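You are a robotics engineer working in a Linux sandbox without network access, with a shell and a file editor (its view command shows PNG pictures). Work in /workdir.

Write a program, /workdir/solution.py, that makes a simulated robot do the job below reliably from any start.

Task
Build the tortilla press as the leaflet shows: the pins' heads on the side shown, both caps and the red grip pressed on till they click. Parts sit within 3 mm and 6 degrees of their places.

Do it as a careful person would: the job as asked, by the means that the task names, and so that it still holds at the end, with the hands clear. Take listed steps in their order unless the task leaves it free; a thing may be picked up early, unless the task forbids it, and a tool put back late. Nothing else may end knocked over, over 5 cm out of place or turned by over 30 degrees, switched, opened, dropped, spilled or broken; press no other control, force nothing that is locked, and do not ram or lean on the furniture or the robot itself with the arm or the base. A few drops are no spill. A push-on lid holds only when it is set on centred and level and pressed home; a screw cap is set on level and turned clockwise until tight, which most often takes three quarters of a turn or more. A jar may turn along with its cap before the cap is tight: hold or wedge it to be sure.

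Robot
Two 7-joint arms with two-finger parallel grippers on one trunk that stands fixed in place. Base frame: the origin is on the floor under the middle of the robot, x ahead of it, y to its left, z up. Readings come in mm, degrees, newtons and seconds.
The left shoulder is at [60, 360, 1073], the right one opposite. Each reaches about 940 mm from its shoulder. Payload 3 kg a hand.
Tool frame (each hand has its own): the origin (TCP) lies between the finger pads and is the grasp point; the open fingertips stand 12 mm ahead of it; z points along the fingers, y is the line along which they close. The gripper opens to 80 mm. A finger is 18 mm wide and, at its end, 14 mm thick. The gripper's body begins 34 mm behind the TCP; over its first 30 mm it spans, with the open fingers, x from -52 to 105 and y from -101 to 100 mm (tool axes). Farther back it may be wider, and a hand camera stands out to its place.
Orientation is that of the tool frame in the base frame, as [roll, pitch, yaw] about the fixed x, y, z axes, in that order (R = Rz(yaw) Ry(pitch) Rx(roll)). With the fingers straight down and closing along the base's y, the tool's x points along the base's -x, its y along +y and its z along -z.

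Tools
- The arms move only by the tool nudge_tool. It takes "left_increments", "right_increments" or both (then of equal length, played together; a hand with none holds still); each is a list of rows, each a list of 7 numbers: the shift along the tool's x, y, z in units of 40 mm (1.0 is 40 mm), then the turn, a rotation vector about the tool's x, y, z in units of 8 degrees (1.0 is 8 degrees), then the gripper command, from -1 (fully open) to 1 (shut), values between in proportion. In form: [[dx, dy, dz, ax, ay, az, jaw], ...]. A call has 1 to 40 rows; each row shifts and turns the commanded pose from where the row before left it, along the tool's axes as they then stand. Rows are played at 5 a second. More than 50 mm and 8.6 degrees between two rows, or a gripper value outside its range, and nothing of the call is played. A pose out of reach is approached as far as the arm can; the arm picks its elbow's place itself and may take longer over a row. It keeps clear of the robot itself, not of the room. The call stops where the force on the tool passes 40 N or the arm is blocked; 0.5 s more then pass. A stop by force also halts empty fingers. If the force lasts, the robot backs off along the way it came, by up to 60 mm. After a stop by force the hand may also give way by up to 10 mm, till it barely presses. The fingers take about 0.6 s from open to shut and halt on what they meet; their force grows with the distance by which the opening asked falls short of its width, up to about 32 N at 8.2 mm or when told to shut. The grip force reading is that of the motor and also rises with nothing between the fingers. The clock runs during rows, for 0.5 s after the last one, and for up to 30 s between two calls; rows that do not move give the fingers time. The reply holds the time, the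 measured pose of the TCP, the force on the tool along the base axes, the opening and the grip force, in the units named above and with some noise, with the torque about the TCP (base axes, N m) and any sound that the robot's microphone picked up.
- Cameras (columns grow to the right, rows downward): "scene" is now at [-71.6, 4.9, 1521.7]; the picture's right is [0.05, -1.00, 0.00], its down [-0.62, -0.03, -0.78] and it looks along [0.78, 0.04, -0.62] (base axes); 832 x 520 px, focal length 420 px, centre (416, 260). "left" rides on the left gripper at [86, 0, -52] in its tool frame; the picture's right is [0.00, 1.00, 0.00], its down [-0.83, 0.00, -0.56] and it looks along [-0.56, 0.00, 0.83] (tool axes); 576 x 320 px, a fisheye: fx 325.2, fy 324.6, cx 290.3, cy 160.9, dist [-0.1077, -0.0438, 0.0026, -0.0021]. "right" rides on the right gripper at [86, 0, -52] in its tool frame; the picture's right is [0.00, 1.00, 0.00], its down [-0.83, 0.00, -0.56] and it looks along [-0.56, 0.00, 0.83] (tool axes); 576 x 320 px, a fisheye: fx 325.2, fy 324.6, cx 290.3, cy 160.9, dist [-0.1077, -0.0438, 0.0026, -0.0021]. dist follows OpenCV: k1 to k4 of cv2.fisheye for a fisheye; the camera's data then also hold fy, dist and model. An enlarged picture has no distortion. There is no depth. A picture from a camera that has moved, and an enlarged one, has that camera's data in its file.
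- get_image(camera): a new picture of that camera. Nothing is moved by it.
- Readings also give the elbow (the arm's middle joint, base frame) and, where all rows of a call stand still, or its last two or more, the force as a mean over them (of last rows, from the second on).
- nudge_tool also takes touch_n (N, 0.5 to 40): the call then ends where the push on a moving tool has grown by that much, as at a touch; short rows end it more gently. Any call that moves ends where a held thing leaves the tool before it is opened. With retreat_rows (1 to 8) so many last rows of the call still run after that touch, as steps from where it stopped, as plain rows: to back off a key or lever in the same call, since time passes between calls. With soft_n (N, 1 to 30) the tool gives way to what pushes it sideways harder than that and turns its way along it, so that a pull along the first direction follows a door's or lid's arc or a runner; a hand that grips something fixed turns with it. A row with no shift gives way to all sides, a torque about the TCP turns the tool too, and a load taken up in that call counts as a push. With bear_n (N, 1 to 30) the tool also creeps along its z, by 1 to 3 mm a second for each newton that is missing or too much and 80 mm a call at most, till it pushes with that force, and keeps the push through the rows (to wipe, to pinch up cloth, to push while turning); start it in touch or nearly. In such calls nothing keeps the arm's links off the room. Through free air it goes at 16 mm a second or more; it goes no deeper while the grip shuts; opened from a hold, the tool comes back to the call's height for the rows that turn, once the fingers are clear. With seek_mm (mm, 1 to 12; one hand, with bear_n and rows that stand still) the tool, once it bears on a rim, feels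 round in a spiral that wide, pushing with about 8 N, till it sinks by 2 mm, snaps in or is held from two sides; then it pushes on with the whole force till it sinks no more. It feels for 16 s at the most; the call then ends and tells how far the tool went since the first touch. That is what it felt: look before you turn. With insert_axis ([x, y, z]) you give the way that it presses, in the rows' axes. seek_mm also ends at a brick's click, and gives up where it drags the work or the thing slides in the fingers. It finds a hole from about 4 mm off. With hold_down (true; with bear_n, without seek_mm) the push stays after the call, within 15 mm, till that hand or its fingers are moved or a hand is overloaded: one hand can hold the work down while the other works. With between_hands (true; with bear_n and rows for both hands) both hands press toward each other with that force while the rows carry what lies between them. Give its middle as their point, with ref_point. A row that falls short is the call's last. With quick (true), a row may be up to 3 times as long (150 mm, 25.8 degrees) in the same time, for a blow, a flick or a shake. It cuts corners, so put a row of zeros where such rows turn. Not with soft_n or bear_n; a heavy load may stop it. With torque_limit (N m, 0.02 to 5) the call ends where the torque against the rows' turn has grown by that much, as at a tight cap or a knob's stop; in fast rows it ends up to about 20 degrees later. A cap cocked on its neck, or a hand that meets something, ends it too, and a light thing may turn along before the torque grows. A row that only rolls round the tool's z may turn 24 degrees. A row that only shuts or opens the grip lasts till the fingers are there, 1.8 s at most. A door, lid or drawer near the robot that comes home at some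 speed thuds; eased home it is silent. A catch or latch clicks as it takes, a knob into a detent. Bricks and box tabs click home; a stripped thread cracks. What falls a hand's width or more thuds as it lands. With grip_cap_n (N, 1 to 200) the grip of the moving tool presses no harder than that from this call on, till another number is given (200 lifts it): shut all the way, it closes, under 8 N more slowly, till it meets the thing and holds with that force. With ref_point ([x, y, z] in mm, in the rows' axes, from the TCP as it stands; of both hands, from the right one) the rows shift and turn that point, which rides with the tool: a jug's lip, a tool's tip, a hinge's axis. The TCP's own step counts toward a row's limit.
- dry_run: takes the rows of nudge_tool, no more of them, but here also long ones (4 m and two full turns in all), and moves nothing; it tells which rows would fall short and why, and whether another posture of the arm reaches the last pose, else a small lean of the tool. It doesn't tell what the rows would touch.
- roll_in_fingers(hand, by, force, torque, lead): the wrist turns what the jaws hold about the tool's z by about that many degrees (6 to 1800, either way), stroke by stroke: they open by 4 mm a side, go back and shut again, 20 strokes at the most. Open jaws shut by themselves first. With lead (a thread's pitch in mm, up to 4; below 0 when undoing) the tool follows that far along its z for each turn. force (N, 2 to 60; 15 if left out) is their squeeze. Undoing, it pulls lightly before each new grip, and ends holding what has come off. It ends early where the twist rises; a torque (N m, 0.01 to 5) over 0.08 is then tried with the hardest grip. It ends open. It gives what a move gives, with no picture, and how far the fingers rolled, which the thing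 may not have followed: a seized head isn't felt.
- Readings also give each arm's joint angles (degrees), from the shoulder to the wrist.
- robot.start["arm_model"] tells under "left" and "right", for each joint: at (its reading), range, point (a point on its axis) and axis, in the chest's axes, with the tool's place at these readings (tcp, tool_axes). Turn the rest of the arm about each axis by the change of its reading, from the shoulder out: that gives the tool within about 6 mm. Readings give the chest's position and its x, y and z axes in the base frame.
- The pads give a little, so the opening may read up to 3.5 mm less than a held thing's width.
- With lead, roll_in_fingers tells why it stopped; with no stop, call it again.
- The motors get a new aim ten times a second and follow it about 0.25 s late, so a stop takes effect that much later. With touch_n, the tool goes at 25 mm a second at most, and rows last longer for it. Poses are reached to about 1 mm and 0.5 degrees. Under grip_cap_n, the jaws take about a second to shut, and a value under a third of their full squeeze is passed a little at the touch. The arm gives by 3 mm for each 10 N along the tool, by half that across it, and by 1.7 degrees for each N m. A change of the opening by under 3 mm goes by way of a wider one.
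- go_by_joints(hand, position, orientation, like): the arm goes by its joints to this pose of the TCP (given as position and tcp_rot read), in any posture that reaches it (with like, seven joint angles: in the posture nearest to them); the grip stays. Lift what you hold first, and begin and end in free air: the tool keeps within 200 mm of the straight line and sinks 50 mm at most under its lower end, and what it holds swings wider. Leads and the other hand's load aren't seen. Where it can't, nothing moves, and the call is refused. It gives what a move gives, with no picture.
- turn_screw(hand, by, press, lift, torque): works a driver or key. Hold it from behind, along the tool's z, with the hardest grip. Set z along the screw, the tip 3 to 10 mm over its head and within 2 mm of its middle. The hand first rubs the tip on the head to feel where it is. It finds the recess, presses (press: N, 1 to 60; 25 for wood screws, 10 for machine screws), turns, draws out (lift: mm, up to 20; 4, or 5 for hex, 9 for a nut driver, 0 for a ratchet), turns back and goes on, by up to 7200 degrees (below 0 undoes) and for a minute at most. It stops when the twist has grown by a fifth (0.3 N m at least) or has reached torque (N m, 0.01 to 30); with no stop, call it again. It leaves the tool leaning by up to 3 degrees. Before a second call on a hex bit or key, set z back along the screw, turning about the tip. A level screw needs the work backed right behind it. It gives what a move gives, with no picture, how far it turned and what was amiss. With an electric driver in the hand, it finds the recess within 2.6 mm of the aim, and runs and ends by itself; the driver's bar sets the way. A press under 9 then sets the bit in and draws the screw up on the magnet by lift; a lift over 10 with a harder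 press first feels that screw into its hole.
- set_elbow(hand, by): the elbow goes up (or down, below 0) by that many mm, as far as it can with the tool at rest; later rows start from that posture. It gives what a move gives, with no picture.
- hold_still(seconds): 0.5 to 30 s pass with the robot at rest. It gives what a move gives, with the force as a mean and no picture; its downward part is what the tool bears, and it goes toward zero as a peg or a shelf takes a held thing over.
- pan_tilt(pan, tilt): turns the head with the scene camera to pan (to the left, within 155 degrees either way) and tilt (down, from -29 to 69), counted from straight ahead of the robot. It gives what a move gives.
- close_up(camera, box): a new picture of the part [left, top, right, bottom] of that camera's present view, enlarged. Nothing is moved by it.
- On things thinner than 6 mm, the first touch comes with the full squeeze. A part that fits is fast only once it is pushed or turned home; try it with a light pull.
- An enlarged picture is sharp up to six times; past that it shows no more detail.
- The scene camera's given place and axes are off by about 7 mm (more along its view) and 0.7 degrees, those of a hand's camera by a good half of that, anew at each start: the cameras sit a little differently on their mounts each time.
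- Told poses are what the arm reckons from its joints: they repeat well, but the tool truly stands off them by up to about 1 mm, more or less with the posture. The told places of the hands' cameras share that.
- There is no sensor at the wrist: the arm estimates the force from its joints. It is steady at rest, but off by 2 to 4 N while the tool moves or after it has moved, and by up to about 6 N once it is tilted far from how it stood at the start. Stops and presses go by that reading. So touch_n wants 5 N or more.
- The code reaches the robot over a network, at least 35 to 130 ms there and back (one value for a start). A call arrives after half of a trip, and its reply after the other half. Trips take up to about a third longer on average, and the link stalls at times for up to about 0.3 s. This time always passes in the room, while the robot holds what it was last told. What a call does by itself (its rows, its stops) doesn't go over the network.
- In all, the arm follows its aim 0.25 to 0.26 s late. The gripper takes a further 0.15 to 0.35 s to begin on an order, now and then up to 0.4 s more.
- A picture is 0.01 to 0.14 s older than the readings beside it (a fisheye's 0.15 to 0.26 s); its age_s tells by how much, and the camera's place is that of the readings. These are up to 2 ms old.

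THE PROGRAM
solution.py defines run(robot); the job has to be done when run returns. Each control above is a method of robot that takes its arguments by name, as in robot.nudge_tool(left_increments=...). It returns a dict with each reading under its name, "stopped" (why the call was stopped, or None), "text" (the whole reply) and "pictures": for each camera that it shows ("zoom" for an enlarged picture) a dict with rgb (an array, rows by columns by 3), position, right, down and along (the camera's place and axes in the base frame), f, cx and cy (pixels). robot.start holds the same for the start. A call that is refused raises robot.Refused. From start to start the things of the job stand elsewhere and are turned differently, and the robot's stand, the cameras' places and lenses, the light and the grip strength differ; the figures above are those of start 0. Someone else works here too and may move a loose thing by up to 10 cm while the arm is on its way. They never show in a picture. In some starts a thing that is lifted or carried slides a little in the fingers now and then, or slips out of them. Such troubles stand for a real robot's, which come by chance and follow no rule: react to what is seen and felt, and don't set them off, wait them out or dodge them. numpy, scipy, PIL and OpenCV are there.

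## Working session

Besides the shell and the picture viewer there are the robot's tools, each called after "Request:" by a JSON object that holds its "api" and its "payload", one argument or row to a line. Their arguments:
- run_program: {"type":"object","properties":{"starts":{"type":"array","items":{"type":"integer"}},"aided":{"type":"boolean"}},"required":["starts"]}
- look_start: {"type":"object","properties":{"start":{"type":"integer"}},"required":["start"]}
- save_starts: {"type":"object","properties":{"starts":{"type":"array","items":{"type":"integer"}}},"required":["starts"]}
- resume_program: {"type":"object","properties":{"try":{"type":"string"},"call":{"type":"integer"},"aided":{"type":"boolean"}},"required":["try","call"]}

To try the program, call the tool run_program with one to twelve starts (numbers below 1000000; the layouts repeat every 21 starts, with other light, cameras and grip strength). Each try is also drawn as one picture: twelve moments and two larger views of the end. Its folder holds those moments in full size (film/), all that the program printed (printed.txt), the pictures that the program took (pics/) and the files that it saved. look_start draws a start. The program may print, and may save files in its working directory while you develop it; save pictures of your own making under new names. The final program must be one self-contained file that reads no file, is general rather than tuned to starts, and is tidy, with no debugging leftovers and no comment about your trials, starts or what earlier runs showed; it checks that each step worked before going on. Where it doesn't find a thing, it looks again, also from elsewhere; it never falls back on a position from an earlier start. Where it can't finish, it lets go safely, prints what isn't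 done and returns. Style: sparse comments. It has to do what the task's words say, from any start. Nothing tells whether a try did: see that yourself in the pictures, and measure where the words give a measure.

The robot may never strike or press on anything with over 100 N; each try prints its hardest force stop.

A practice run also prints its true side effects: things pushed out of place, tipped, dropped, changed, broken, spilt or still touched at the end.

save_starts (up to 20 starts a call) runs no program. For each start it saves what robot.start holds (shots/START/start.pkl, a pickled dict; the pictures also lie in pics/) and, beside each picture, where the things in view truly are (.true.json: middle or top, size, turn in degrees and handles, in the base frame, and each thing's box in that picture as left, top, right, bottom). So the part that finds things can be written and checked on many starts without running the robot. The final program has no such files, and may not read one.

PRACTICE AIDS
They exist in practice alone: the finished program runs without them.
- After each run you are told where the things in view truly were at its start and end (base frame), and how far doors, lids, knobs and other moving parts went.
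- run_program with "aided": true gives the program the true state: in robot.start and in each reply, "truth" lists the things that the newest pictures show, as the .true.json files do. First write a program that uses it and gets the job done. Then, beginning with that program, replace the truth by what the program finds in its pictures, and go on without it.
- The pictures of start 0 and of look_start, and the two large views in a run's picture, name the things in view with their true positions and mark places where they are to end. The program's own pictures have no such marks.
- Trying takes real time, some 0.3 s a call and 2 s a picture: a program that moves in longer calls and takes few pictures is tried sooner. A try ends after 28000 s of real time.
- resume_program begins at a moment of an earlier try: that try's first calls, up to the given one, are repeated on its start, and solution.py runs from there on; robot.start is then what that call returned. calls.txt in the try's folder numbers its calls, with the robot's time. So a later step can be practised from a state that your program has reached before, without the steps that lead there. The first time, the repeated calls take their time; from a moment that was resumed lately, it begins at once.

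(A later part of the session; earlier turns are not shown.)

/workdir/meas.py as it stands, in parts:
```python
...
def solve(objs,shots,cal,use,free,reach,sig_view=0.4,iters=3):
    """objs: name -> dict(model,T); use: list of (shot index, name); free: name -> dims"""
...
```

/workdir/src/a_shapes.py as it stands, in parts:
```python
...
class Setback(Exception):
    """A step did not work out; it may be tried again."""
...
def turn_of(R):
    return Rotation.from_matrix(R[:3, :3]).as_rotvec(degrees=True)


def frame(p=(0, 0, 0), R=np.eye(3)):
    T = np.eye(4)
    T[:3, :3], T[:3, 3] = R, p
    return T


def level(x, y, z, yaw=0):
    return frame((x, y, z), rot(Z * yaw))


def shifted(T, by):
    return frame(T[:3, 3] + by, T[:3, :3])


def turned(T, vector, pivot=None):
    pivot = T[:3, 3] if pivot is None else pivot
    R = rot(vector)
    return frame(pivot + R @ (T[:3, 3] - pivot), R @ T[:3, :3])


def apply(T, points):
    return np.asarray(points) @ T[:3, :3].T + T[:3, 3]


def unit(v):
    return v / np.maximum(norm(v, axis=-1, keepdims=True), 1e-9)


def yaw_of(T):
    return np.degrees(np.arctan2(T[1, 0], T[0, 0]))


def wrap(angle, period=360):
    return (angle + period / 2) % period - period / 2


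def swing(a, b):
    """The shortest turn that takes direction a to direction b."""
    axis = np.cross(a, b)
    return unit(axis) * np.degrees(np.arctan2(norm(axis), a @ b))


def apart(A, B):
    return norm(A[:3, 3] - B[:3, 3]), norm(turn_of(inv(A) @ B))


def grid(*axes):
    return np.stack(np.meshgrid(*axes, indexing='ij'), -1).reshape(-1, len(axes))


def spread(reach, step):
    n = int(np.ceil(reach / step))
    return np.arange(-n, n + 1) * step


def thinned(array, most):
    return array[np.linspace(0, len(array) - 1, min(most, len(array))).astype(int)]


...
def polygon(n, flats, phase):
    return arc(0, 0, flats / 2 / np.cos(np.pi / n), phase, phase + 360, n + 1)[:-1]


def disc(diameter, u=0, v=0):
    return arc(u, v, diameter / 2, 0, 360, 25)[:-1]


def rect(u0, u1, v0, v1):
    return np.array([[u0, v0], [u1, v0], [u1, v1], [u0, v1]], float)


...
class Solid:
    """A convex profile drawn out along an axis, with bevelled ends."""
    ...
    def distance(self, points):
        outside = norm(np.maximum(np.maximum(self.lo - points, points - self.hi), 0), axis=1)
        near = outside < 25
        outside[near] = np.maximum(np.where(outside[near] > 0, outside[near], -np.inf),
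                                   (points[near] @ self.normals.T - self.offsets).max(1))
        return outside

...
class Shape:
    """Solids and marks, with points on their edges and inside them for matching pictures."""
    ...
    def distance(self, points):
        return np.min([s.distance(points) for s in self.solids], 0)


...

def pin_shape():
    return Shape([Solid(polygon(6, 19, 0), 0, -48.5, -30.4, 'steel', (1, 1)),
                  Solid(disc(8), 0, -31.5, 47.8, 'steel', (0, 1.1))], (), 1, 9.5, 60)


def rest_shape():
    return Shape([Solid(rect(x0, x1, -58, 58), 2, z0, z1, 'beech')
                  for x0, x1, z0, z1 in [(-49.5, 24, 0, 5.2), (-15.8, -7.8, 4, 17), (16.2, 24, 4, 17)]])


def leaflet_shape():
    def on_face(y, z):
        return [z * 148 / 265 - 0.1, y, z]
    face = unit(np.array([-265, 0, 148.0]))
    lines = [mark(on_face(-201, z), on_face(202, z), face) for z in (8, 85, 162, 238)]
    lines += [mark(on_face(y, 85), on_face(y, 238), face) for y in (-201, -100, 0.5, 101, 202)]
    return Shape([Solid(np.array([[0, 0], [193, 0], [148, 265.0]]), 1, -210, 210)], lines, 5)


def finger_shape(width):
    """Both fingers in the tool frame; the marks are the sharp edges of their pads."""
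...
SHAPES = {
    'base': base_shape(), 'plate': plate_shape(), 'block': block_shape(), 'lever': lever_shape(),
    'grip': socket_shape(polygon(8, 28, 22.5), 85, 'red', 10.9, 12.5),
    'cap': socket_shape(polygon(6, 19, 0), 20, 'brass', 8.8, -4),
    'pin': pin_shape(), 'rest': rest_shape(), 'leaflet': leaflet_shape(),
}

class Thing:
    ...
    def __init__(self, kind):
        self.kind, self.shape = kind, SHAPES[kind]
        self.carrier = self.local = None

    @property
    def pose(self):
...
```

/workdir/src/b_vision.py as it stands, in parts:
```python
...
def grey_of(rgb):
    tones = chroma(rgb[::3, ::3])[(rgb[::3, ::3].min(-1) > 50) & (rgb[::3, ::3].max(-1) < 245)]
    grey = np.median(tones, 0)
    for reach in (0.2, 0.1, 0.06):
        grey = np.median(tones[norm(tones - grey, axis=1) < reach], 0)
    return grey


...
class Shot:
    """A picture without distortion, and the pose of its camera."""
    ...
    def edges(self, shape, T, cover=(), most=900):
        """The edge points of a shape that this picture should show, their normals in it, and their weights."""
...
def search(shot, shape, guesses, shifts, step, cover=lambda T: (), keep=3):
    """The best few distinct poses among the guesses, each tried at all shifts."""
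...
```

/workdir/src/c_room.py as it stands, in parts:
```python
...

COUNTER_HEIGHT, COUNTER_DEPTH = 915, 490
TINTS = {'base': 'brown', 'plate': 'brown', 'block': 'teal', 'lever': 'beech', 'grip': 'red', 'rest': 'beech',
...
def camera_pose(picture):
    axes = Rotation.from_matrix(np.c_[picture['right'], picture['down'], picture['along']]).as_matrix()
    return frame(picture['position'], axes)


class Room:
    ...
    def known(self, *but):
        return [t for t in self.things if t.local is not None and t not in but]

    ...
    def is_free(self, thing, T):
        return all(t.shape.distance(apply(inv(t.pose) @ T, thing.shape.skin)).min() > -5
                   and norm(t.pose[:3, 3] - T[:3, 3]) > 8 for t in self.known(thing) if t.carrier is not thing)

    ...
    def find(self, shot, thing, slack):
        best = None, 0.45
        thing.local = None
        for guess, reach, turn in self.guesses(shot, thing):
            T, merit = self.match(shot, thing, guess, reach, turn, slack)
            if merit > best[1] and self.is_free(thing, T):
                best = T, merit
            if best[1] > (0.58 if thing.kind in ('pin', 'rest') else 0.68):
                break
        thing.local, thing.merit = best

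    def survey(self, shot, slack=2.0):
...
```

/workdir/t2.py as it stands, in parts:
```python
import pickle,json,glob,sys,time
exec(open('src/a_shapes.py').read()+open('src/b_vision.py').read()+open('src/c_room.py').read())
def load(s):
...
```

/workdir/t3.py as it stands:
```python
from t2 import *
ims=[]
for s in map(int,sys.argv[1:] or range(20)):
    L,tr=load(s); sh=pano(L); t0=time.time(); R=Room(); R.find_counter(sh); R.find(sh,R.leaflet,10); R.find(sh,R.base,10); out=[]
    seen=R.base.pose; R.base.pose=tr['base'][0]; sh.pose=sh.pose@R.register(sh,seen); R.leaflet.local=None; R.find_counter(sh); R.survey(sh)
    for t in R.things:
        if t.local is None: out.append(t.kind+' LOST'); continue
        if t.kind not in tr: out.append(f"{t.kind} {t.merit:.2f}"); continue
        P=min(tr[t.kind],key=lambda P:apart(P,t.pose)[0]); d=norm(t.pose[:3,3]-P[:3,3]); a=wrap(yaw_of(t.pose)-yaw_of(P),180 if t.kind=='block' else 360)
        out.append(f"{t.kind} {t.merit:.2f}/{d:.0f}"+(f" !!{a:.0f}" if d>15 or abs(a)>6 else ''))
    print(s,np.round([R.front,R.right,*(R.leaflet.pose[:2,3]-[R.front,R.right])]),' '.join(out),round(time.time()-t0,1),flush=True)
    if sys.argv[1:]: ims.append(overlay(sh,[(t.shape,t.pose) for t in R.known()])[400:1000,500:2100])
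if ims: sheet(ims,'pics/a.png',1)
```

View /workdir/pics/a.png

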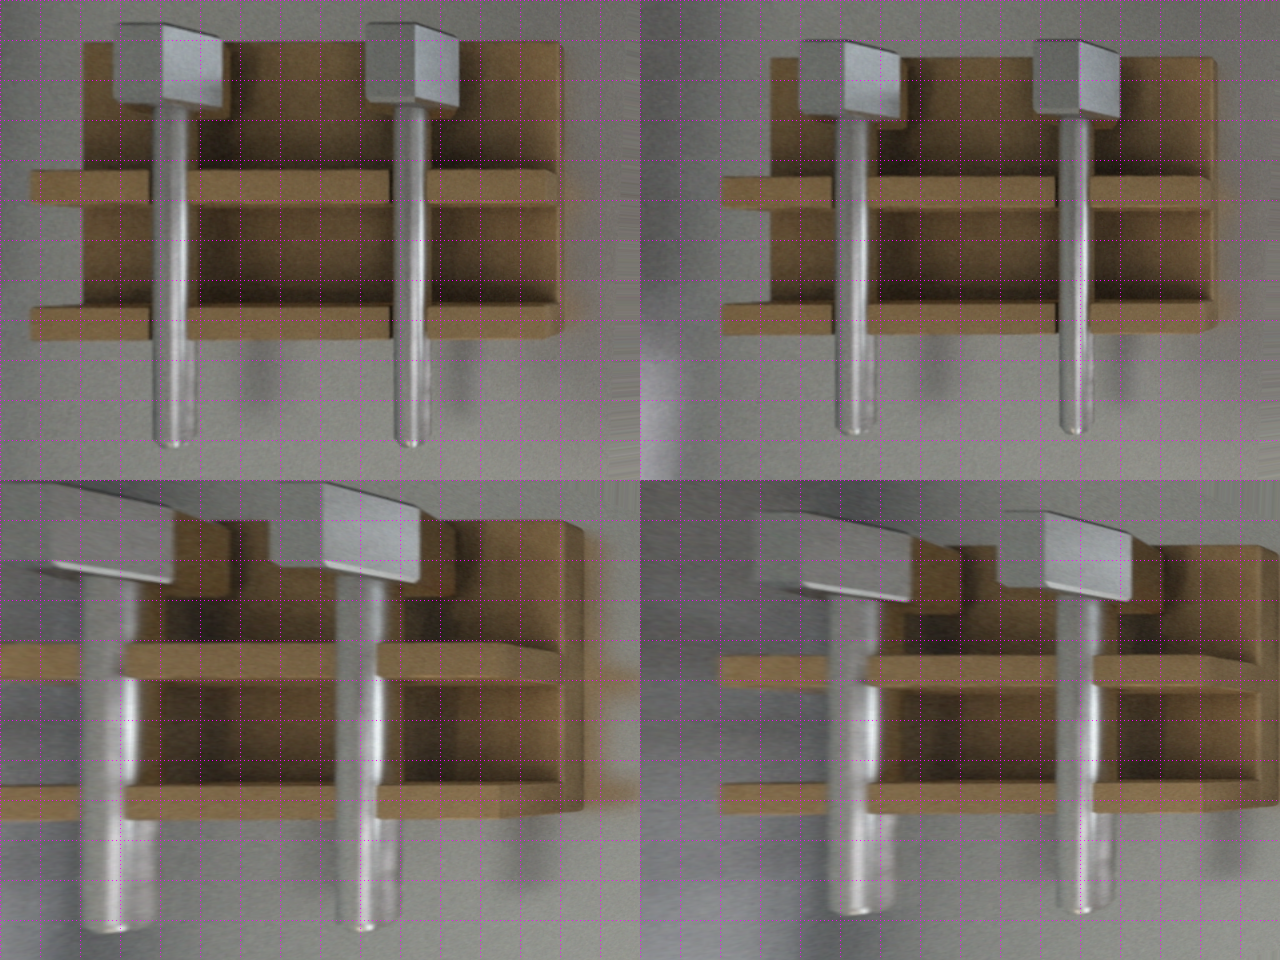

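```bash
cd /workdir; python3 - <<'E'
s=open('src/a_shapes.py').read()
a=s.index("def pin_shape"); b=s.index("def leaflet_shape")
s=s[:a]+'''def pin_solids(y=0, z=0):
    return [Solid(polygon(6, 19, 0) + [y, z], 0, -48.5, -30.4, 'steel', (1, 1)),
            Solid(disc(8, y, z), 0, -31.5, 47.8, 'steel', (0, 1.1))]


def rest_solids():
    return [Solid(rect(x0, x1, -60, 60), 2, z0, z1, 'beech')
            for x0, x1, z0, z1 in [(-49.5, 24, 0, 4.5), (-15.8, -7.8, 4, 16.7), (16.2, 24, 4, 16.7)]]


'''+s[b:]
s=s.replace("""    'pin': pin_shape(), 'rest': rest_shape(), 'leaflet': leaflet_shape(),
""","""    'pin': Shape(pin_solids(), (), 1, 9.5, 60), 'leaflet': leaflet_shape(), 'rest': Shape(rest_solids()),
    'full rest': Shape(rest_solids() + pin_solids(-28, 14.7) + pin_solids(28, 14.7)),
""")
s=s.replace("        self.carrier = self.local = None\n","        self.carrier = self.local = None\n        self.done = False\n")
open('src/a_shapes.py','w').write(s)
s=open('src/c_room.py').read()
s=s.replace("COUNTER_DEPTH = 915, 490","COUNTER_DEPTH = 915, 480")
s=s.replace('''        return all(t.shape.distance(''','''        if apply(T, thing.shape.centre)[0] > self.front + COUNTER_DEPTH:
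            return False
        return all(t.shape.distance(''')
s=s.replace('''        thing.local = None
        for guess, reach''','''        thing.local = None
        if thing is self.rest and not any(t.kind == 'pin' for t in self.known()):
            thing.shape = SHAPES['full rest']
        for guess, reach''')
s=s.replace("        thing.local, thing.merit = best\n","        thing.shape = SHAPES[thing.kind]\n        thing.local, thing.merit = best\n")
s=s.replace("0.58 if thing.kind in ('pin', 'rest')","0.55 if thing.kind == 'pin'")
s=s.replace(".min() > -5\n",".min() > -7\n")
open('src/c_room.py','w').write(s)
E
python3 t3.py | cut -c1-230
```

```text
0 [ 502. -502.  290.  807.] leaflet 0.69/7 base 0.74/0 plate 0.85/4 block 0.87/2 lever 0.79/4 grip 0.69/1 rest 0.70 cap 0.83/1 cap 0.78/1 pin 0.68/12 pin 0.72/8 5.4
1 [ 498. -556.  274.  841.] leaflet 0.73 base 0.74/0 plate 0.81/10 block 0.87/8 lever 0.82/8 grip 0.76/4 rest 0.66 cap 0.86/2 cap 0.86/2 pin 0.71/2 pin 0.66/3 6.1
2 [ 502. -406.  286.  817.] leaflet 0.67/6 base 0.73/0 plate 0.84/4 block 0.85/2 lever 0.83/1 grip 0.78/1 rest 0.69/4 cap 0.75/2 cap 0.81/1 pin 0.66/8 pin 0.69/8 6.4
3 [ 504. -408.  253.  863.] leaflet 0.73/8 base 0.76/0 plate 0.87/3 block 0.89/1 lever 0.73/1 grip 0.73/4 rest 0.65 cap 0.78/1 cap 0.83/1 pin 0.65/4 pin 0.71/4 8.4
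4 [ 548. -410.  267.  837.] leaflet 0.71 base 0.72/4 plate 0.85/6 block 0.79/5 lever 0.78/3 grip 0.75/6 rest 0.70/3 cap 0.72/5 cap 0.78/5 pin 0.67/4 pin 0.65/3 7.0
5 [ 500. -410.  272.  805.] leaflet 0.71/9 base 0.76/0 plate 0.83/4 block 0.85/3 lever 0.81/5 grip 0.74/3 rest 0.74/4 cap 0.80/3 cap 0.63/3 pin 0.66/3 pin 0.70/4 8.0
6 [ 496. -560.  287.  821.] leaflet 0.75/3 base 0.75/0 plate 0.85/5 block 0.88/4 lever 0.82/8 grip 0.73/4 rest 0.73/4 cap 0.83/3 cap 0.84/3 pin 0.73/3 pin 0.78/3 6.0
7 [ 502. -452.  288.  816.] leaflet 0.71/8 base 0.80/0 plate 0.84/4 block 0.86/4 lever 0.85/5 grip 0.71/1 rest 0.72 cap 0.83/4 cap 0.86/3 pin 0.63/6 pin 0.68/6 5.0
8 [ 550. -456.  275.  845.] leaflet 0.71 base 0.72/0 plate 0.84/6 block 0.85/3 lever 0.87/1 grip 0.79/4 rest 0.71/3 cap 0.84/1 cap 0.76/1 pin 0.68/1 pin 0.70/4 6.6
9 [ 508. -456.  285.  823.] leaflet 0.70 base 0.72/0 plate 0.86/3 block 0.84/5 lever 0.78/8 grip 0.74/6 rest 0.70/3 cap 0.76/4 cap 0.80/5 pin 0.69/6 pin 0.69/4 6.5
10 [ 504. -458.  284.  821.] leaflet 0.73/6 base 0.81/0 plate 0.89/2 block 0.87/3 lever 0.83/1 grip 0.77/3 rest 0.71/1 cap 0.81/2 cap 0.80/1 pin 0.72/1 pin 0.76/2 6.3
11 [ 506. -404.  290.  841.] leaflet 0.76 base 0.69/0 plate 0.85/5 block 0.88/7 lever 0.77/3 grip 0.79/3 rest 0.69/3 cap 0.78/2 cap 0.90/2 pin 0.69/5 pin 0.60/5 6.9
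12 [ 500. -356.  288.  820.] leaflet 0.67/9 base 0.75/0 plate 0.84/4 block 0.91/4 lever 0.88/4 grip 0.82/2 rest 0.71/6 cap 0.83/3 cap 0.85/3 pin 0.70/10 pin 0.72/6 7.0
13 [ 602. -506.  287.  819.] leaflet 0.76/7 base 0.76/0 plate 0.85/5 block 0.86/4 lever 0.85/1 grip 0.77/4 rest 0.72/3 cap 0.78/2 cap 0.86/2 pin 0.70/4 pin 0.69/5 6.1
14 [ 508. -456.  286.  834.] leaflet 0.73 base 0.72/0 plate 0.86/4 block 0.90/4 lever 0.84/3 grip 0.71/5 rest 0.75/3 cap 0.89/2 cap 0.73/3 pin 0.72/2 pin 0.73/4 5.5
15 [ 502. -456.  286.  822.] leaflet 0.73/2 base 0.79/0 plate 0.87/4 block 0.87/5 lever 0.82/2 grip 0.83/2 rest 0.68/2 cap 0.76/3 cap 0.77/2 pin 0.72/3 pin 0.69/6 6.0
16 [ 508. -510.  275.  840.] leaflet 0.70 base 0.75/0 plate 0.82/4 block 0.86/3 lever 0.79/4 grip 0.74/9 rest 0.67 cap 0.77/7 cap 0.79/7 pin 0.63/5 pin 0.62/6 6.8
17 [ 496. -350.  281.  845.] leaflet 0.75 base 0.77/0 plate 0.84/9 block 0.91/9 lever 0.82/5 grip 0.77/2 rest 0.69/2 cap 0.78/4 cap 0.76/3 pin 0.67/3 pin 0.66/3 6.4
18 [ 502. -506.  286.  819.] leaflet 0.75/6 base 0.75/0 plate 0.83/3 block 0.85/2 lever 0.81/2 grip 0.74/2 rest 0.72/3 cap 0.75/1 cap 0.77/1 pin 0.77/1 pin 0.80/2 6.3
19 [ 502. -452.  257.  831.] leaflet 0.70 base 0.80/0 plate 0.86/7 block 0.90/6 lever 0.76/2 grip 0.70/2 rest 0.66/3 cap 0.88/4 cap 0.81/3 pin 0.65/5 pin 0.66/6 6.7
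```

```bash
cd /workdir; cat > src/d_arm.py <<'E'


# ---------------------------------------------------------------- the arms and cameras

MOUNT = frame((86.1, 0, -51.6), Rotation.from_matrix([[0, -0.827, -0.5622], [1, 0, 0], [0, -0.5622, 0.827]]).as_matrix())
DOWN = np.diag([1.0, -1, -1])


def hull_points(x0, x1, y0, y1, z0, z1, step, padding):
    points = grid(*[np.linspace(a, b, int(np.ceil((b - a) / step)) + 1) for a, b in ((x0, x1), (y0, y1), (z0, z1))])
    points = points[((points == points.min(0)) | (points == points.max(0))).any(1)]
    return np.c_[points, np.full(len(points), padding)]


# Points on the hand in the tool frame, each with the room that it is to keep.
PALM = np.vstack([hull_points(-22, 22, -101, 101, -60, -34, 9, 2), hull_points(-32, 32, -101, 101, -100, -60, 16, 4),
                  hull_points(-52, -30, -17, 17, -90, -34, 9, 2), hull_points(74, 111, -14, 14, -85, -48, 9, 4),
                  hull_points(32, 74, -9, 9, -110, -68, 12, 3), hull_points(-50, 50, -50, 50, -280, -100, 30, 8)])
FINGER = np.vstack([hull_points(-9, 9, 0, 14, -6, 9, 4, 0.7), hull_points(-6, 6, 0, 13, 11, 12, 4, 0.7),
                    hull_points(-10, 10, 10, 21, -14, -13, 5, 1), hull_points(-10, 10, 13, 27, -33, -21, 6, 1)])


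def hand_points(opening):
    finger = FINGER + [0, opening / 2, 0, 0]
    return np.vstack([PALM, finger, finger * [1, -1, 1, 1]])


def pointing(heading, tilt=0, lean=0):
    """Fingers down with the camera toward a heading; tilt raises the camera, lean turns about the tool's x."""
    return rot(Z * heading) @ rot(X * lean) @ rot(Y * -tilt) @ DOWN


class Arm:
    """One arm: its readings, its kinematics and its camera."""

    def __init__(self, side, start):
        self.side, self.sign = side, 1 if side == 'left' else -1
        model, chest = start['arm_model'][side], frame(start['chest position'], np.array(start['chest axes']).T)
        self.zero, self.limits = np.array(model['at']), np.array(model['range'])
        self.hubs, self.axes = apply(chest, model['point']), unit(np.array(model['axis']) @ chest[:3, :3].T)
        self.tool = chest @ frame(model['tcp'], Rotation.from_matrix(np.array(model['tool_axes']).T).as_matrix())
        self.roll_sense = np.sign(self.axes[6] @ self.tool[:3, 2])
        self.lens = start['pictures'][side]
        self.mount, self.grey = MOUNT, grey_of(self.lens['rgb'])
        self.asked, self.load = 80, None
        self.read(start)

    def read(self, reply):
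        def value(name):
            return np.array(reply[f'{self.side}_{name}'], float)
        self.pose = frame(value('position'), Rotation.from_euler('xyz', value('tcp_rot'), degrees=True).as_matrix())
        self.joints, self.force = value('joint angles'), value('contact_force')
        self.opening = float(value('gripper_width'))

    def forward(self, joints):
        turns = rot(self.axes * (joints - self.zero)[:, None])
        R, p, axes, hubs = np.eye(3), np.zeros(3), np.zeros((7, 3)), np.zeros((7, 3))
        for i in range(7):
            axes[i], hubs[i] = R @ self.axes[i], R @ self.hubs[i] + p
            R = R @ turns[i]
            p = hubs[i] - R @ self.hubs[i]
        return frame(p, R) @ self.tool, axes, hubs

    def posture(self, goal):
        """Joint angles for a pose with the elbow up, and the place of the wrist; None if it is out of easy reach."""
        out = goal[:3, 3] - self.hubs[0]
        if norm(out) > 920:
            return None
        joints = np.array([-self.sign * np.degrees(np.arctan2(out[1], out[0])), 25, 0, 80, 0, 90, 0])
        joints[6] = self.roll_sense * turn_of(inv(self.forward(joints)[0]) @ goal)[2]
        for _ in range(16):
            T, axes, hubs = self.forward(joints)
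            error = np.r_[goal[:3, 3] - T[:3, 3], 200 * np.radians(turn_of(goal @ inv(T))), -np.radians(joints[2]) * 50]
            if norm(error) < 1:
                joints[6] = wrap(joints[6] - self.limits[6].mean()) + self.limits[6].mean()
                spare = np.minimum(joints - self.limits[:, 0], self.limits[:, 1] - joints)
                return (joints, hubs[4]) if spare.min() > 9 and joints[3] > 36 else None
            J = np.vstack([np.cross(axes, T[:3, 3] - hubs).T, 200 * axes.T, 50 * np.eye(7)[2]])
            step = np.degrees(np.linalg.solve(J.T @ J + 20 * np.eye(7), J.T @ error))
            joints = joints + step * min(1, 25 / abs(step).max())
            joints[3] = max(joints[3], 30)
        return None

    def leg(self, start, end, stride, pitch=7.0):
        """Poses along a straight line; a long roll goes the way round that the wrist allows."""
        tip = swing(start[:3, 2], end[:3, 2])
        roll = turn_of(start[:3, :3].T @ rot(-tip) @ end[:3, :3])[2]
        if abs(roll) > 20 and (b := self.posture(end)):
            a = self.posture(start) if apart(start, self.pose)[1] > 5 else None
            wanted = self.roll_sense * (b[0][6] - (a[0] if a else self.joints)[6])
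            roll = wanted + wrap(roll - wanted)
        shift = end[:3, 3] - start[:3, 3]
        n = int(max(1, np.ceil(max(norm(shift) / stride, np.hypot(norm(tip), roll) / pitch))))
        shares = np.cumsum([0.4] + [1] * n + [0.4]) / (n + 0.8) if n > 2 else np.arange(1, n + 1) / n
        return [frame(start[:3, 3] + s * shift, rot(s * tip) @ start[:3, :3] @ rot(Z * s * roll)) for s in shares]

    def rows(self, poses):
        steps = [inv(a) @ b for a, b in zip([self.pose] + poses, poses)]
        return [[*map(float, s[:3, 3] / 40), *map(float, turn_of(s) / 8), 1 - self.asked / 40] for s in steps]

    def box(self, points):
        """The part of the fisheye picture that holds these points."""
        lens, q = self.lens, apply(inv(self.pose @ self.mount), points)
        angle = np.minimum(np.arctan2(norm(q[:, :2], axis=1), q[:, 2]), 1.1)
        radius = angle * (1 + sum(k * angle ** (2 * i + 2) for i, k in enumerate(lens['dist'])))
        pixels = unit(q[:, :2]) * radius[:, None] * [lens['f'], lens['fy']] + [lens['cx'], lens['cy']]
        size = np.array(lens['rgb'].shape[1::-1])
        lo, hi = np.clip(pixels.min(0) - 6, 0, size), np.clip(pixels.max(0) + 6, 0, size)
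        half = np.minimum(max((hi - lo).max(), 90), size) / 2
        middle = np.clip((lo + hi) / 2, half, size - half)
        return [int(v) for v in np.r_[middle - half, middle + half]]


class Body:
    """The calls to the robot."""

    def __init__(self, robot):
        self.robot = robot
        self.left, self.right = self.arms = [Arm(side, robot.start) for side in ('left', 'right')]
        self.scene_error, self.clicks = np.eye(4), 0

    def other(self, arm):
        return self.left if arm is self.right else self.right

    def call(self, name, **arguments):
        try:
            reply = getattr(self.robot, name)(**arguments)
        except self.robot.Refused as refusal:
            raise Setback(f'{name} was refused: {refusal}') from None
        if 'left_position' in reply:
            for arm in self.arms:
                arm.read(reply)
        self.clicks += 'click' in reply['text']
        return reply

    def play(self, paths, pause=0, **options):
        """Plays a path for each arm given; tells why it was stopped, if it was."""
        length = max(map(len, paths.values())) + pause
        rows = {arm: arm.rows(path + (path[-1:] or [arm.pose]) * (length - len(path))) for arm, path in paths.items()}
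        for first in range(0, length, 40):
            chunk = {f'{arm.side}_increments': rows[arm][first:first + 40] for arm in rows}
            if stopped := self.call('nudge_tool', **chunk, **options)['stopped']:
                return stopped
        return None

    def follow(self, arm, path):
        stopped = self.play({arm: path}, 1)
        distance, angle = apart(arm.pose, path[-1])
        if stopped or distance > 12 or angle > 4:
            raise Setback(f'the {arm.side} hand did not get to its place ({stopped})')

    def go(self, arm, goal, stride=25):
        self.follow(arm, arm.leg(arm.pose, goal, stride))

    def trim(self, arm, goal, within=0.35):
        for _ in range(4):
            if np.all(np.array(apart(arm.pose, goal)) < (within, 0.7 * within)):
                break
            self.go(arm, goal, 10)

    def feel(self, arm, goal, force=8, stride=5):
        """Goes straight toward a pose and stops at a touch; tells whether it touched."""
        return bool(self.play({arm: arm.leg(arm.pose, goal, stride)}, touch_n=force))

    def set_jaws(self, arm, opening):
        arm.asked = float(opening)
        self.play({arm: []}, 3)

    def zoom(self, camera, box):
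        return self.call('close_up', camera=camera, box=box)['pictures']['zoom']

    def shoot(self, arm, points):
        picture = self.zoom(arm.side, arm.box(points))
        return Shot(picture['rgb'], picture['f'], (picture['cx'] - 0.5, picture['cy'] - 0.5), arm.pose @ arm.mount,
                    arm.grey, [(finger_shape(arm.opening), arm.pose)])

    def calibrate(self, arm):
        """Finds how the camera sits on the hand from where it sees the finger pads."""
        arm.mount = MOUNT
        fingers = finger_shape(arm.opening)
        shot = self.shoot(arm, apply(arm.pose, grid([-14, 14], [-1, 1], [-6, 12]) * [1, arm.opening / 2 + 22, 1]))
        shot.pose, shot.screen = MOUNT, []
        (_, T), = search(shot, fingers, [np.eye(4)], grid(*[spread(11, 1)] * 3), 1)
        T, support = fit([shot], fingers, T, (4, 4, 4, 0.4, 0.3, 0.4), 1, prior=np.eye(4))
        arm.mount = inv(T) @ MOUNT
        return support > 0.75

    def panorama(self, ahead):
        """The scene picture with enlarged tiles set in along the counter."""
        whole = self.call('get_image', camera='scene')['pictures']['scene']
        height, width = whole['rgb'].shape[:2]
        rgb = cv2.resize(whole['rgb'], None, fx=3, fy=3, interpolation=cv2.INTER_CUBIC).astype(np.float32)
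        f, centre, pose = 3 * whole['f'], 3 * np.array([whole['cx'], whole['cy']]) - 0.5, camera_pose(whole)
        for left, y in ((24, 650), (264, 100), (504, -400)):
            q = apply(inv(pose), [ahead, y, COUNTER_HEIGHT + 20])
            top = int(np.clip(whole['cy'] + whole['f'] * q[1] / q[2] - 85, 0, height - 170))
            tile = self.zoom('scene', [left, top, left + 272, top + 170])
            scale = f / tile['f']
            warp = np.c_[scale * np.eye(2), centre - scale * (np.array([tile['cx'], tile['cy']]) - 0.5)]
            fade = np.pad(np.ones(np.array(tile['rgb'].shape[:2]) - 40, np.float32), 20, 'linear_ramp')
            fade, tile = (cv2.warpAffine(image, warp, (3 * width, 3 * height)) for image in (fade, tile['rgb']))
            gain = np.median((rgb[fade > 0.99][::9] + 1) / (tile[fade > 0.99][::9] + 1.0), 0)
            rgb += fade[..., None] * (tile * gain.astype(np.float32) - rgb)
        return Shot(np.clip(rgb, 0, 255).astype(np.uint8), f, centre, pose @ self.scene_error, grey_of(whole['rgb']))
E
cat > src/e_plan.py <<'E'


# ---------------------------------------------------------------- choosing grasps and ways

# Where a part may be held: the point, the axis that the fingers close along (None: any, for round parts), the width.
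HOLDS = {
    'plate': [((5, 0, 30.5), Y, 32)],
    'block': [((0, 0, 0), Y, 56), ((0, 0, 0), X, 40), ((0, 0, 0), Z, 30)],
    'lever': [((-25, 0, 0), Y, 32), ((-40, 0, 0), Y, 32), ((10, 0, 0), Y, 32), ((0, 0, 0), Z, 22)],
    'grip': [((-5, 0, 0), None, 28)],
    'cap': [((-3, 0, 0), None, 22)],
    'pin': [((-42.5, 0, 0), None, 22), ((36, 0, 0), None, 8), ((-10, 0, 0), None, 8)],
}
# Where the parts belong on the base, the way that they go in, and from how far.
SEATS = {
    'plate': (frame((-17.9, 0, 32.6)), -Z, 86),
    'block': (frame((53.8, 0, 67.8)), -Z, 22),
    'lever': (frame((-10.8, 0, 94)), -Z, 36),
    'low pin': (level(-109.2, -2.7, 62.4, 90), Y, 85),
    'low cap': (level(-109.2, 43.6, 62.2, -90), -Y, 18),
    'high pin': (level(105.2, -2.7, 93.8, 90), Y, 85),
    'high cap': (level(105.2, 43.6, 93.6, -90), -Y, 18),
    'grip': (frame((-152.3, 0, 94)), X, 35),
}


class Grasp:
    def __init__(self, tool, thing, width):
        self.tool, self.width = tool, width
        self.held = inv(tool) @ thing.pose
        self.opening = min(width + (16 if width > 10 else 10), 80)
        self.back = 140 if thing.shape.radius > 100 else 75


def backed(T, distance):
    return T @ frame((0, 0, -distance))


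class Planner:
    def __init__(self, room):
        self.room = room

    def gap(self, points, ignore=()):
        """The least room left between padded points and the counter, the walls and the things."""
        room, p, padding = self.room, points[:, :3], points[:, 3]
        free = np.minimum(np.maximum(p[:, 2] - room.top, room.front - 10 - p[:, 0]), room.front + 495 - p[:, 0])
        free = np.minimum(free, np.maximum(p[:, 1] - (room.right - 52), room.front - 220 - p[:, 0]))
        for thing in room.known(*ignore):
            T = thing.pose
            near = norm(p - apply(T, thing.shape.centre), axis=1) < thing.shape.radius + 40
            if near.any():
                distance = thing.shape.distance(apply(inv(T), p[near])) - (10 if thing is room.leaflet else 0)
                free[near] = np.minimum(free[near], distance)
        return (free - padding).min()

    def hand_gap(self, tool, opening, load=None, ignore=()):
        points = hand_points(opening)
        if load is not None:
            points = np.vstack([points, np.c_[apply(load.local, load.shape.skin), np.zeros(len(load.shape.skin))]])
        return self.gap(np.c_[apply(tool, points[:, :3]), points[:, 3]], [load, *ignore])

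    def reaches(self, arm, *poses):
        for T in poses:
            found = arm.posture(T)
            if not found or (found[1][1] < self.room.right + 40 and found[1][0] > self.room.front - 300):
                return False
        return True

    def grasps(self, thing, upright):
        """Ways to take a thing as it lies, the plainest first."""
        T, options = thing.pose, []
        for rank, (point, axis, width) in enumerate(HOLDS[thing.kind]):
            if axis is not None:
                closings = [T[:3, :3] @ axis] if abs(T[2, :3] @ axis) < 0.3 else []
            elif abs(T[2, 0]) < 0.5:
                closings = [unit(np.cross(Z, T[:3, 0]))]
            else:
                closings = [T[:3, :3] @ rot(X * a) @ Z for a in (0, 60, 120)]
            leans = (0, 8, -8, 15, -15, 22, -22) if width < 10 else (0,)
            for closing, side, tilt, lean, rise in itertools.product(
                    closings, (1, -1), (0, 6, -6, 12, -12, 18, -18, 25, 33, 42), leans, (2, 4, 5.5, 7, 9, 11)):
                if rise <= (11 if axis is not None else 7):
                    heading = np.degrees(np.arctan2(-side * closing[0], side * closing[1]))
                    cost = 30 * rank + abs(tilt - upright) / 3 + abs(lean) / 2 + rise + 3 * (rot(Z * heading)[:, 0] @ T[:3, 0] > 0)
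                    options.append((cost, point, width, heading, tilt, lean, rise))
        for _, point, width, heading, tilt, lean, rise in sorted(options, key=lambda o: o[0]):
            centre = frame(apply(T, point), pointing(heading, tilt, lean))
            yield Grasp(shifted(centre, rise * pointing(heading, 0, lean)[:, 2] * -1), thing, width)

    def grasp(self, arm, thing, usable, upright=0):
        """The plainest grasp that is free, in reach and good for what comes next."""
        spoilt = []
        for grasp in self.grasps(thing, upright):
            turn = grasp.tool[:3, :3]
            if any(np.allclose(turn, R) and norm(grasp.tool[:3, 3] - p) < 12 for R, p in spoilt):
                continue
            if not self.reaches(arm, grasp.tool, backed(grasp.tool, grasp.back)):
                spoilt.append((turn, grasp.tool[:3, 3]))
            elif all(self.hand_gap(backed(grasp.tool, d), grasp.opening) > 0 for d in (0, 12, 30, 60)) and usable(grasp):
                return grasp
        return None

    def seating(self, arm, thing, held, width, seat):
        """The pose of the hand when what it holds is home, or None if it can't bring it there."""
        home, way, distance = SEATS[seat]
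        base = self.room.base.pose
        home, way = base @ home, base[:3, :3] @ way
        if thing.shape.period:
            tool = home @ inv(held)
            sideways = np.cross(Z, home[:3, 0])
            roll = np.degrees(np.arctan2(tool[:3, 2] @ sideways, -tool[2, 2]))
            away = np.sign(sideways[0]) if thing.kind != 'grip' else 1
            leans = (15, 22, 8, 0, 30) if thing.kind != 'grip' else (0, -10, 10)
            tools = [turned(tool, home[:3, 0] * (away * lean - roll), home[:3, 3]) for lean in leans]
        else:
            flips = [np.eye(3)] + {'block': [rot(Z * 180), rot(X * 180), rot(Y * 180)],
                                   'lever': [rot(X * 180)]}.get(thing.kind, [])
            tools = [home @ frame(R=flip) @ inv(held) for flip in flips]
        for tool in tools:
            staged = shifted(tool, -way * distance)
            if (tool[2, 2] < -0.5 and self.reaches(arm, tool, staged)
                    and all(self.hand_gap(T, opening, ignore=[thing]) > 0
                            for T, opening in ((tool, width), (tool, width + 9), (staged, width)))):
                return tool
        return None

    def within_reach(self, arm, T):
        inward = unit((arm.hubs[0] - T[:3, 3]) * [1, 1, 0])
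        return next((U for U in (shifted(T, inward * d) for d in range(0, 160, 20)) if self.reaches(arm, U)), T)

    def way(self, arm, goal, stride):
        """A path up, across and down to a pose, as low as is safe."""
        start, opening = arm.pose, max(arm.opening, arm.asked)
        for height, detour in itertools.product((60, 90, 125, 160, 200, 250), (0, 90)):
            high = [self.within_reach(arm, shifted(T, Z * max(0, self.room.top + height - T[2, 3]) - X * detour))
                    for T in (start, goal)]
            across = arm.leg(*high, stride)
            least = min(14, *(self.hand_gap(T, opening, arm.load) - 1 for T in high)) if height > 160 else 14
            if all(self.hand_gap(T, opening, arm.load) > least for T in thinned(np.array(across), 24)):
                up = arm.leg(start, high[0], stride) if apart(start, high[0])[0] > 1 else []
                down = arm.leg(high[1], goal, stride) if apart(goal, high[1])[0] > 1 else []
                ends = min(0, self.hand_gap(start, opening, arm.load), self.hand_gap(goal, opening, arm.load))
                if all(self.hand_gap(T, opening, arm.load) > ends - 1 for T in up + down):
                    return up + across + down
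        raise Setback(f'there is no free way for the {arm.side} hand')

    def slide_gap(self, path):
        """The least room that the base keeps from loose things on its way along these poses."""
        room = self.room
        rim = thinned(room.base.shape.solids[0].edges[:, 0], 16)
        rim = np.vstack([hull_points(-126, 126, -85, 85, 4, 28, 8, 0)[:, :3], rim])
        rim = rim[(abs(rim[:, :2]) > (120, 80)).any(1)]
        riders = [room.base] + [t for t in room.things if t.carrier is not None]
        least = np.inf
        for thing in room.known(*riders):
            for T in path:
                if norm(T[:3, 3] - apply(thing.pose, thing.shape.centre)) < thing.shape.radius + 190:
                    inside = room.base.shape.solids[0].distance(apply(inv(T) @ thing.pose, thing.shape.skin))
                    least = min(least, inside.min(), thing.shape.distance(apply(inv(thing.pose) @ T, rim)).min())
        return least

    def slides(self, yaw, wanted_y):
        """Free ways to slide the base to the front of the counter at a yaw, the best first."""
        room, start = self.room, self.room.base.pose
        (x, y), now = start[:2, 3], yaw_of(start)
        margin = min(9, self.slide_gap([start]) - 2)

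        def line(*stops):
            return [level(*(a[:2] + (b[:2] - a[:2]) * s), start[2, 3], a[2] + (b[2] - a[2]) * s)
                    for a, b in zip(np.array(stops), np.array(stops)[1:])
                    for s in np.linspace(0, 1, int(max(norm(b[:2] - a[:2]) / 9, abs(b[2] - a[2]) / 3.5)) + 2)[1:]]

        short = wrap(yaw - now)
        for end_y in sorted(wanted_y + spread(130, 10), key=lambda v: abs(v - wanted_y)):
            end = room.front + 132, end_y
            if self.slide_gap([level(*end, start[2, 3], yaw)]) < 12:
                continue
            if abs(short) < 25:
                routes = [[(*end, now + short)], [(end[0], y, now + short), (*end, now + short)],
                          [(x, end_y, now + short), (*end, now + short)]]
            else:
                routes = [[(room.front + dx, end_y + dy, now), (room.front + dx, end_y + dy, now + by), (*end, now + by)]
                          for dy in (0, 20, 40, -20, 70) for dx in (115, 95, 75) for by in (short, short - 360 * np.sign(short))]
            for route in routes:
                path = line((x, y, now), *route)
                if self.slide_gap(path[::2]) > margin:
                    yield path
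E
cat > build.py <<'E'
import glob,sys
s=''.join(open(f).read() for f in sorted(glob.glob('/workdir/src/[a-h]_*.py')))
for extra in sys.argv[1:]: s+='\n\n'+open(extra).read()
open('/workdir/solution.py','w').write(s)
compile(s,'solution.py','exec')
E
```

```text
(no output)
```

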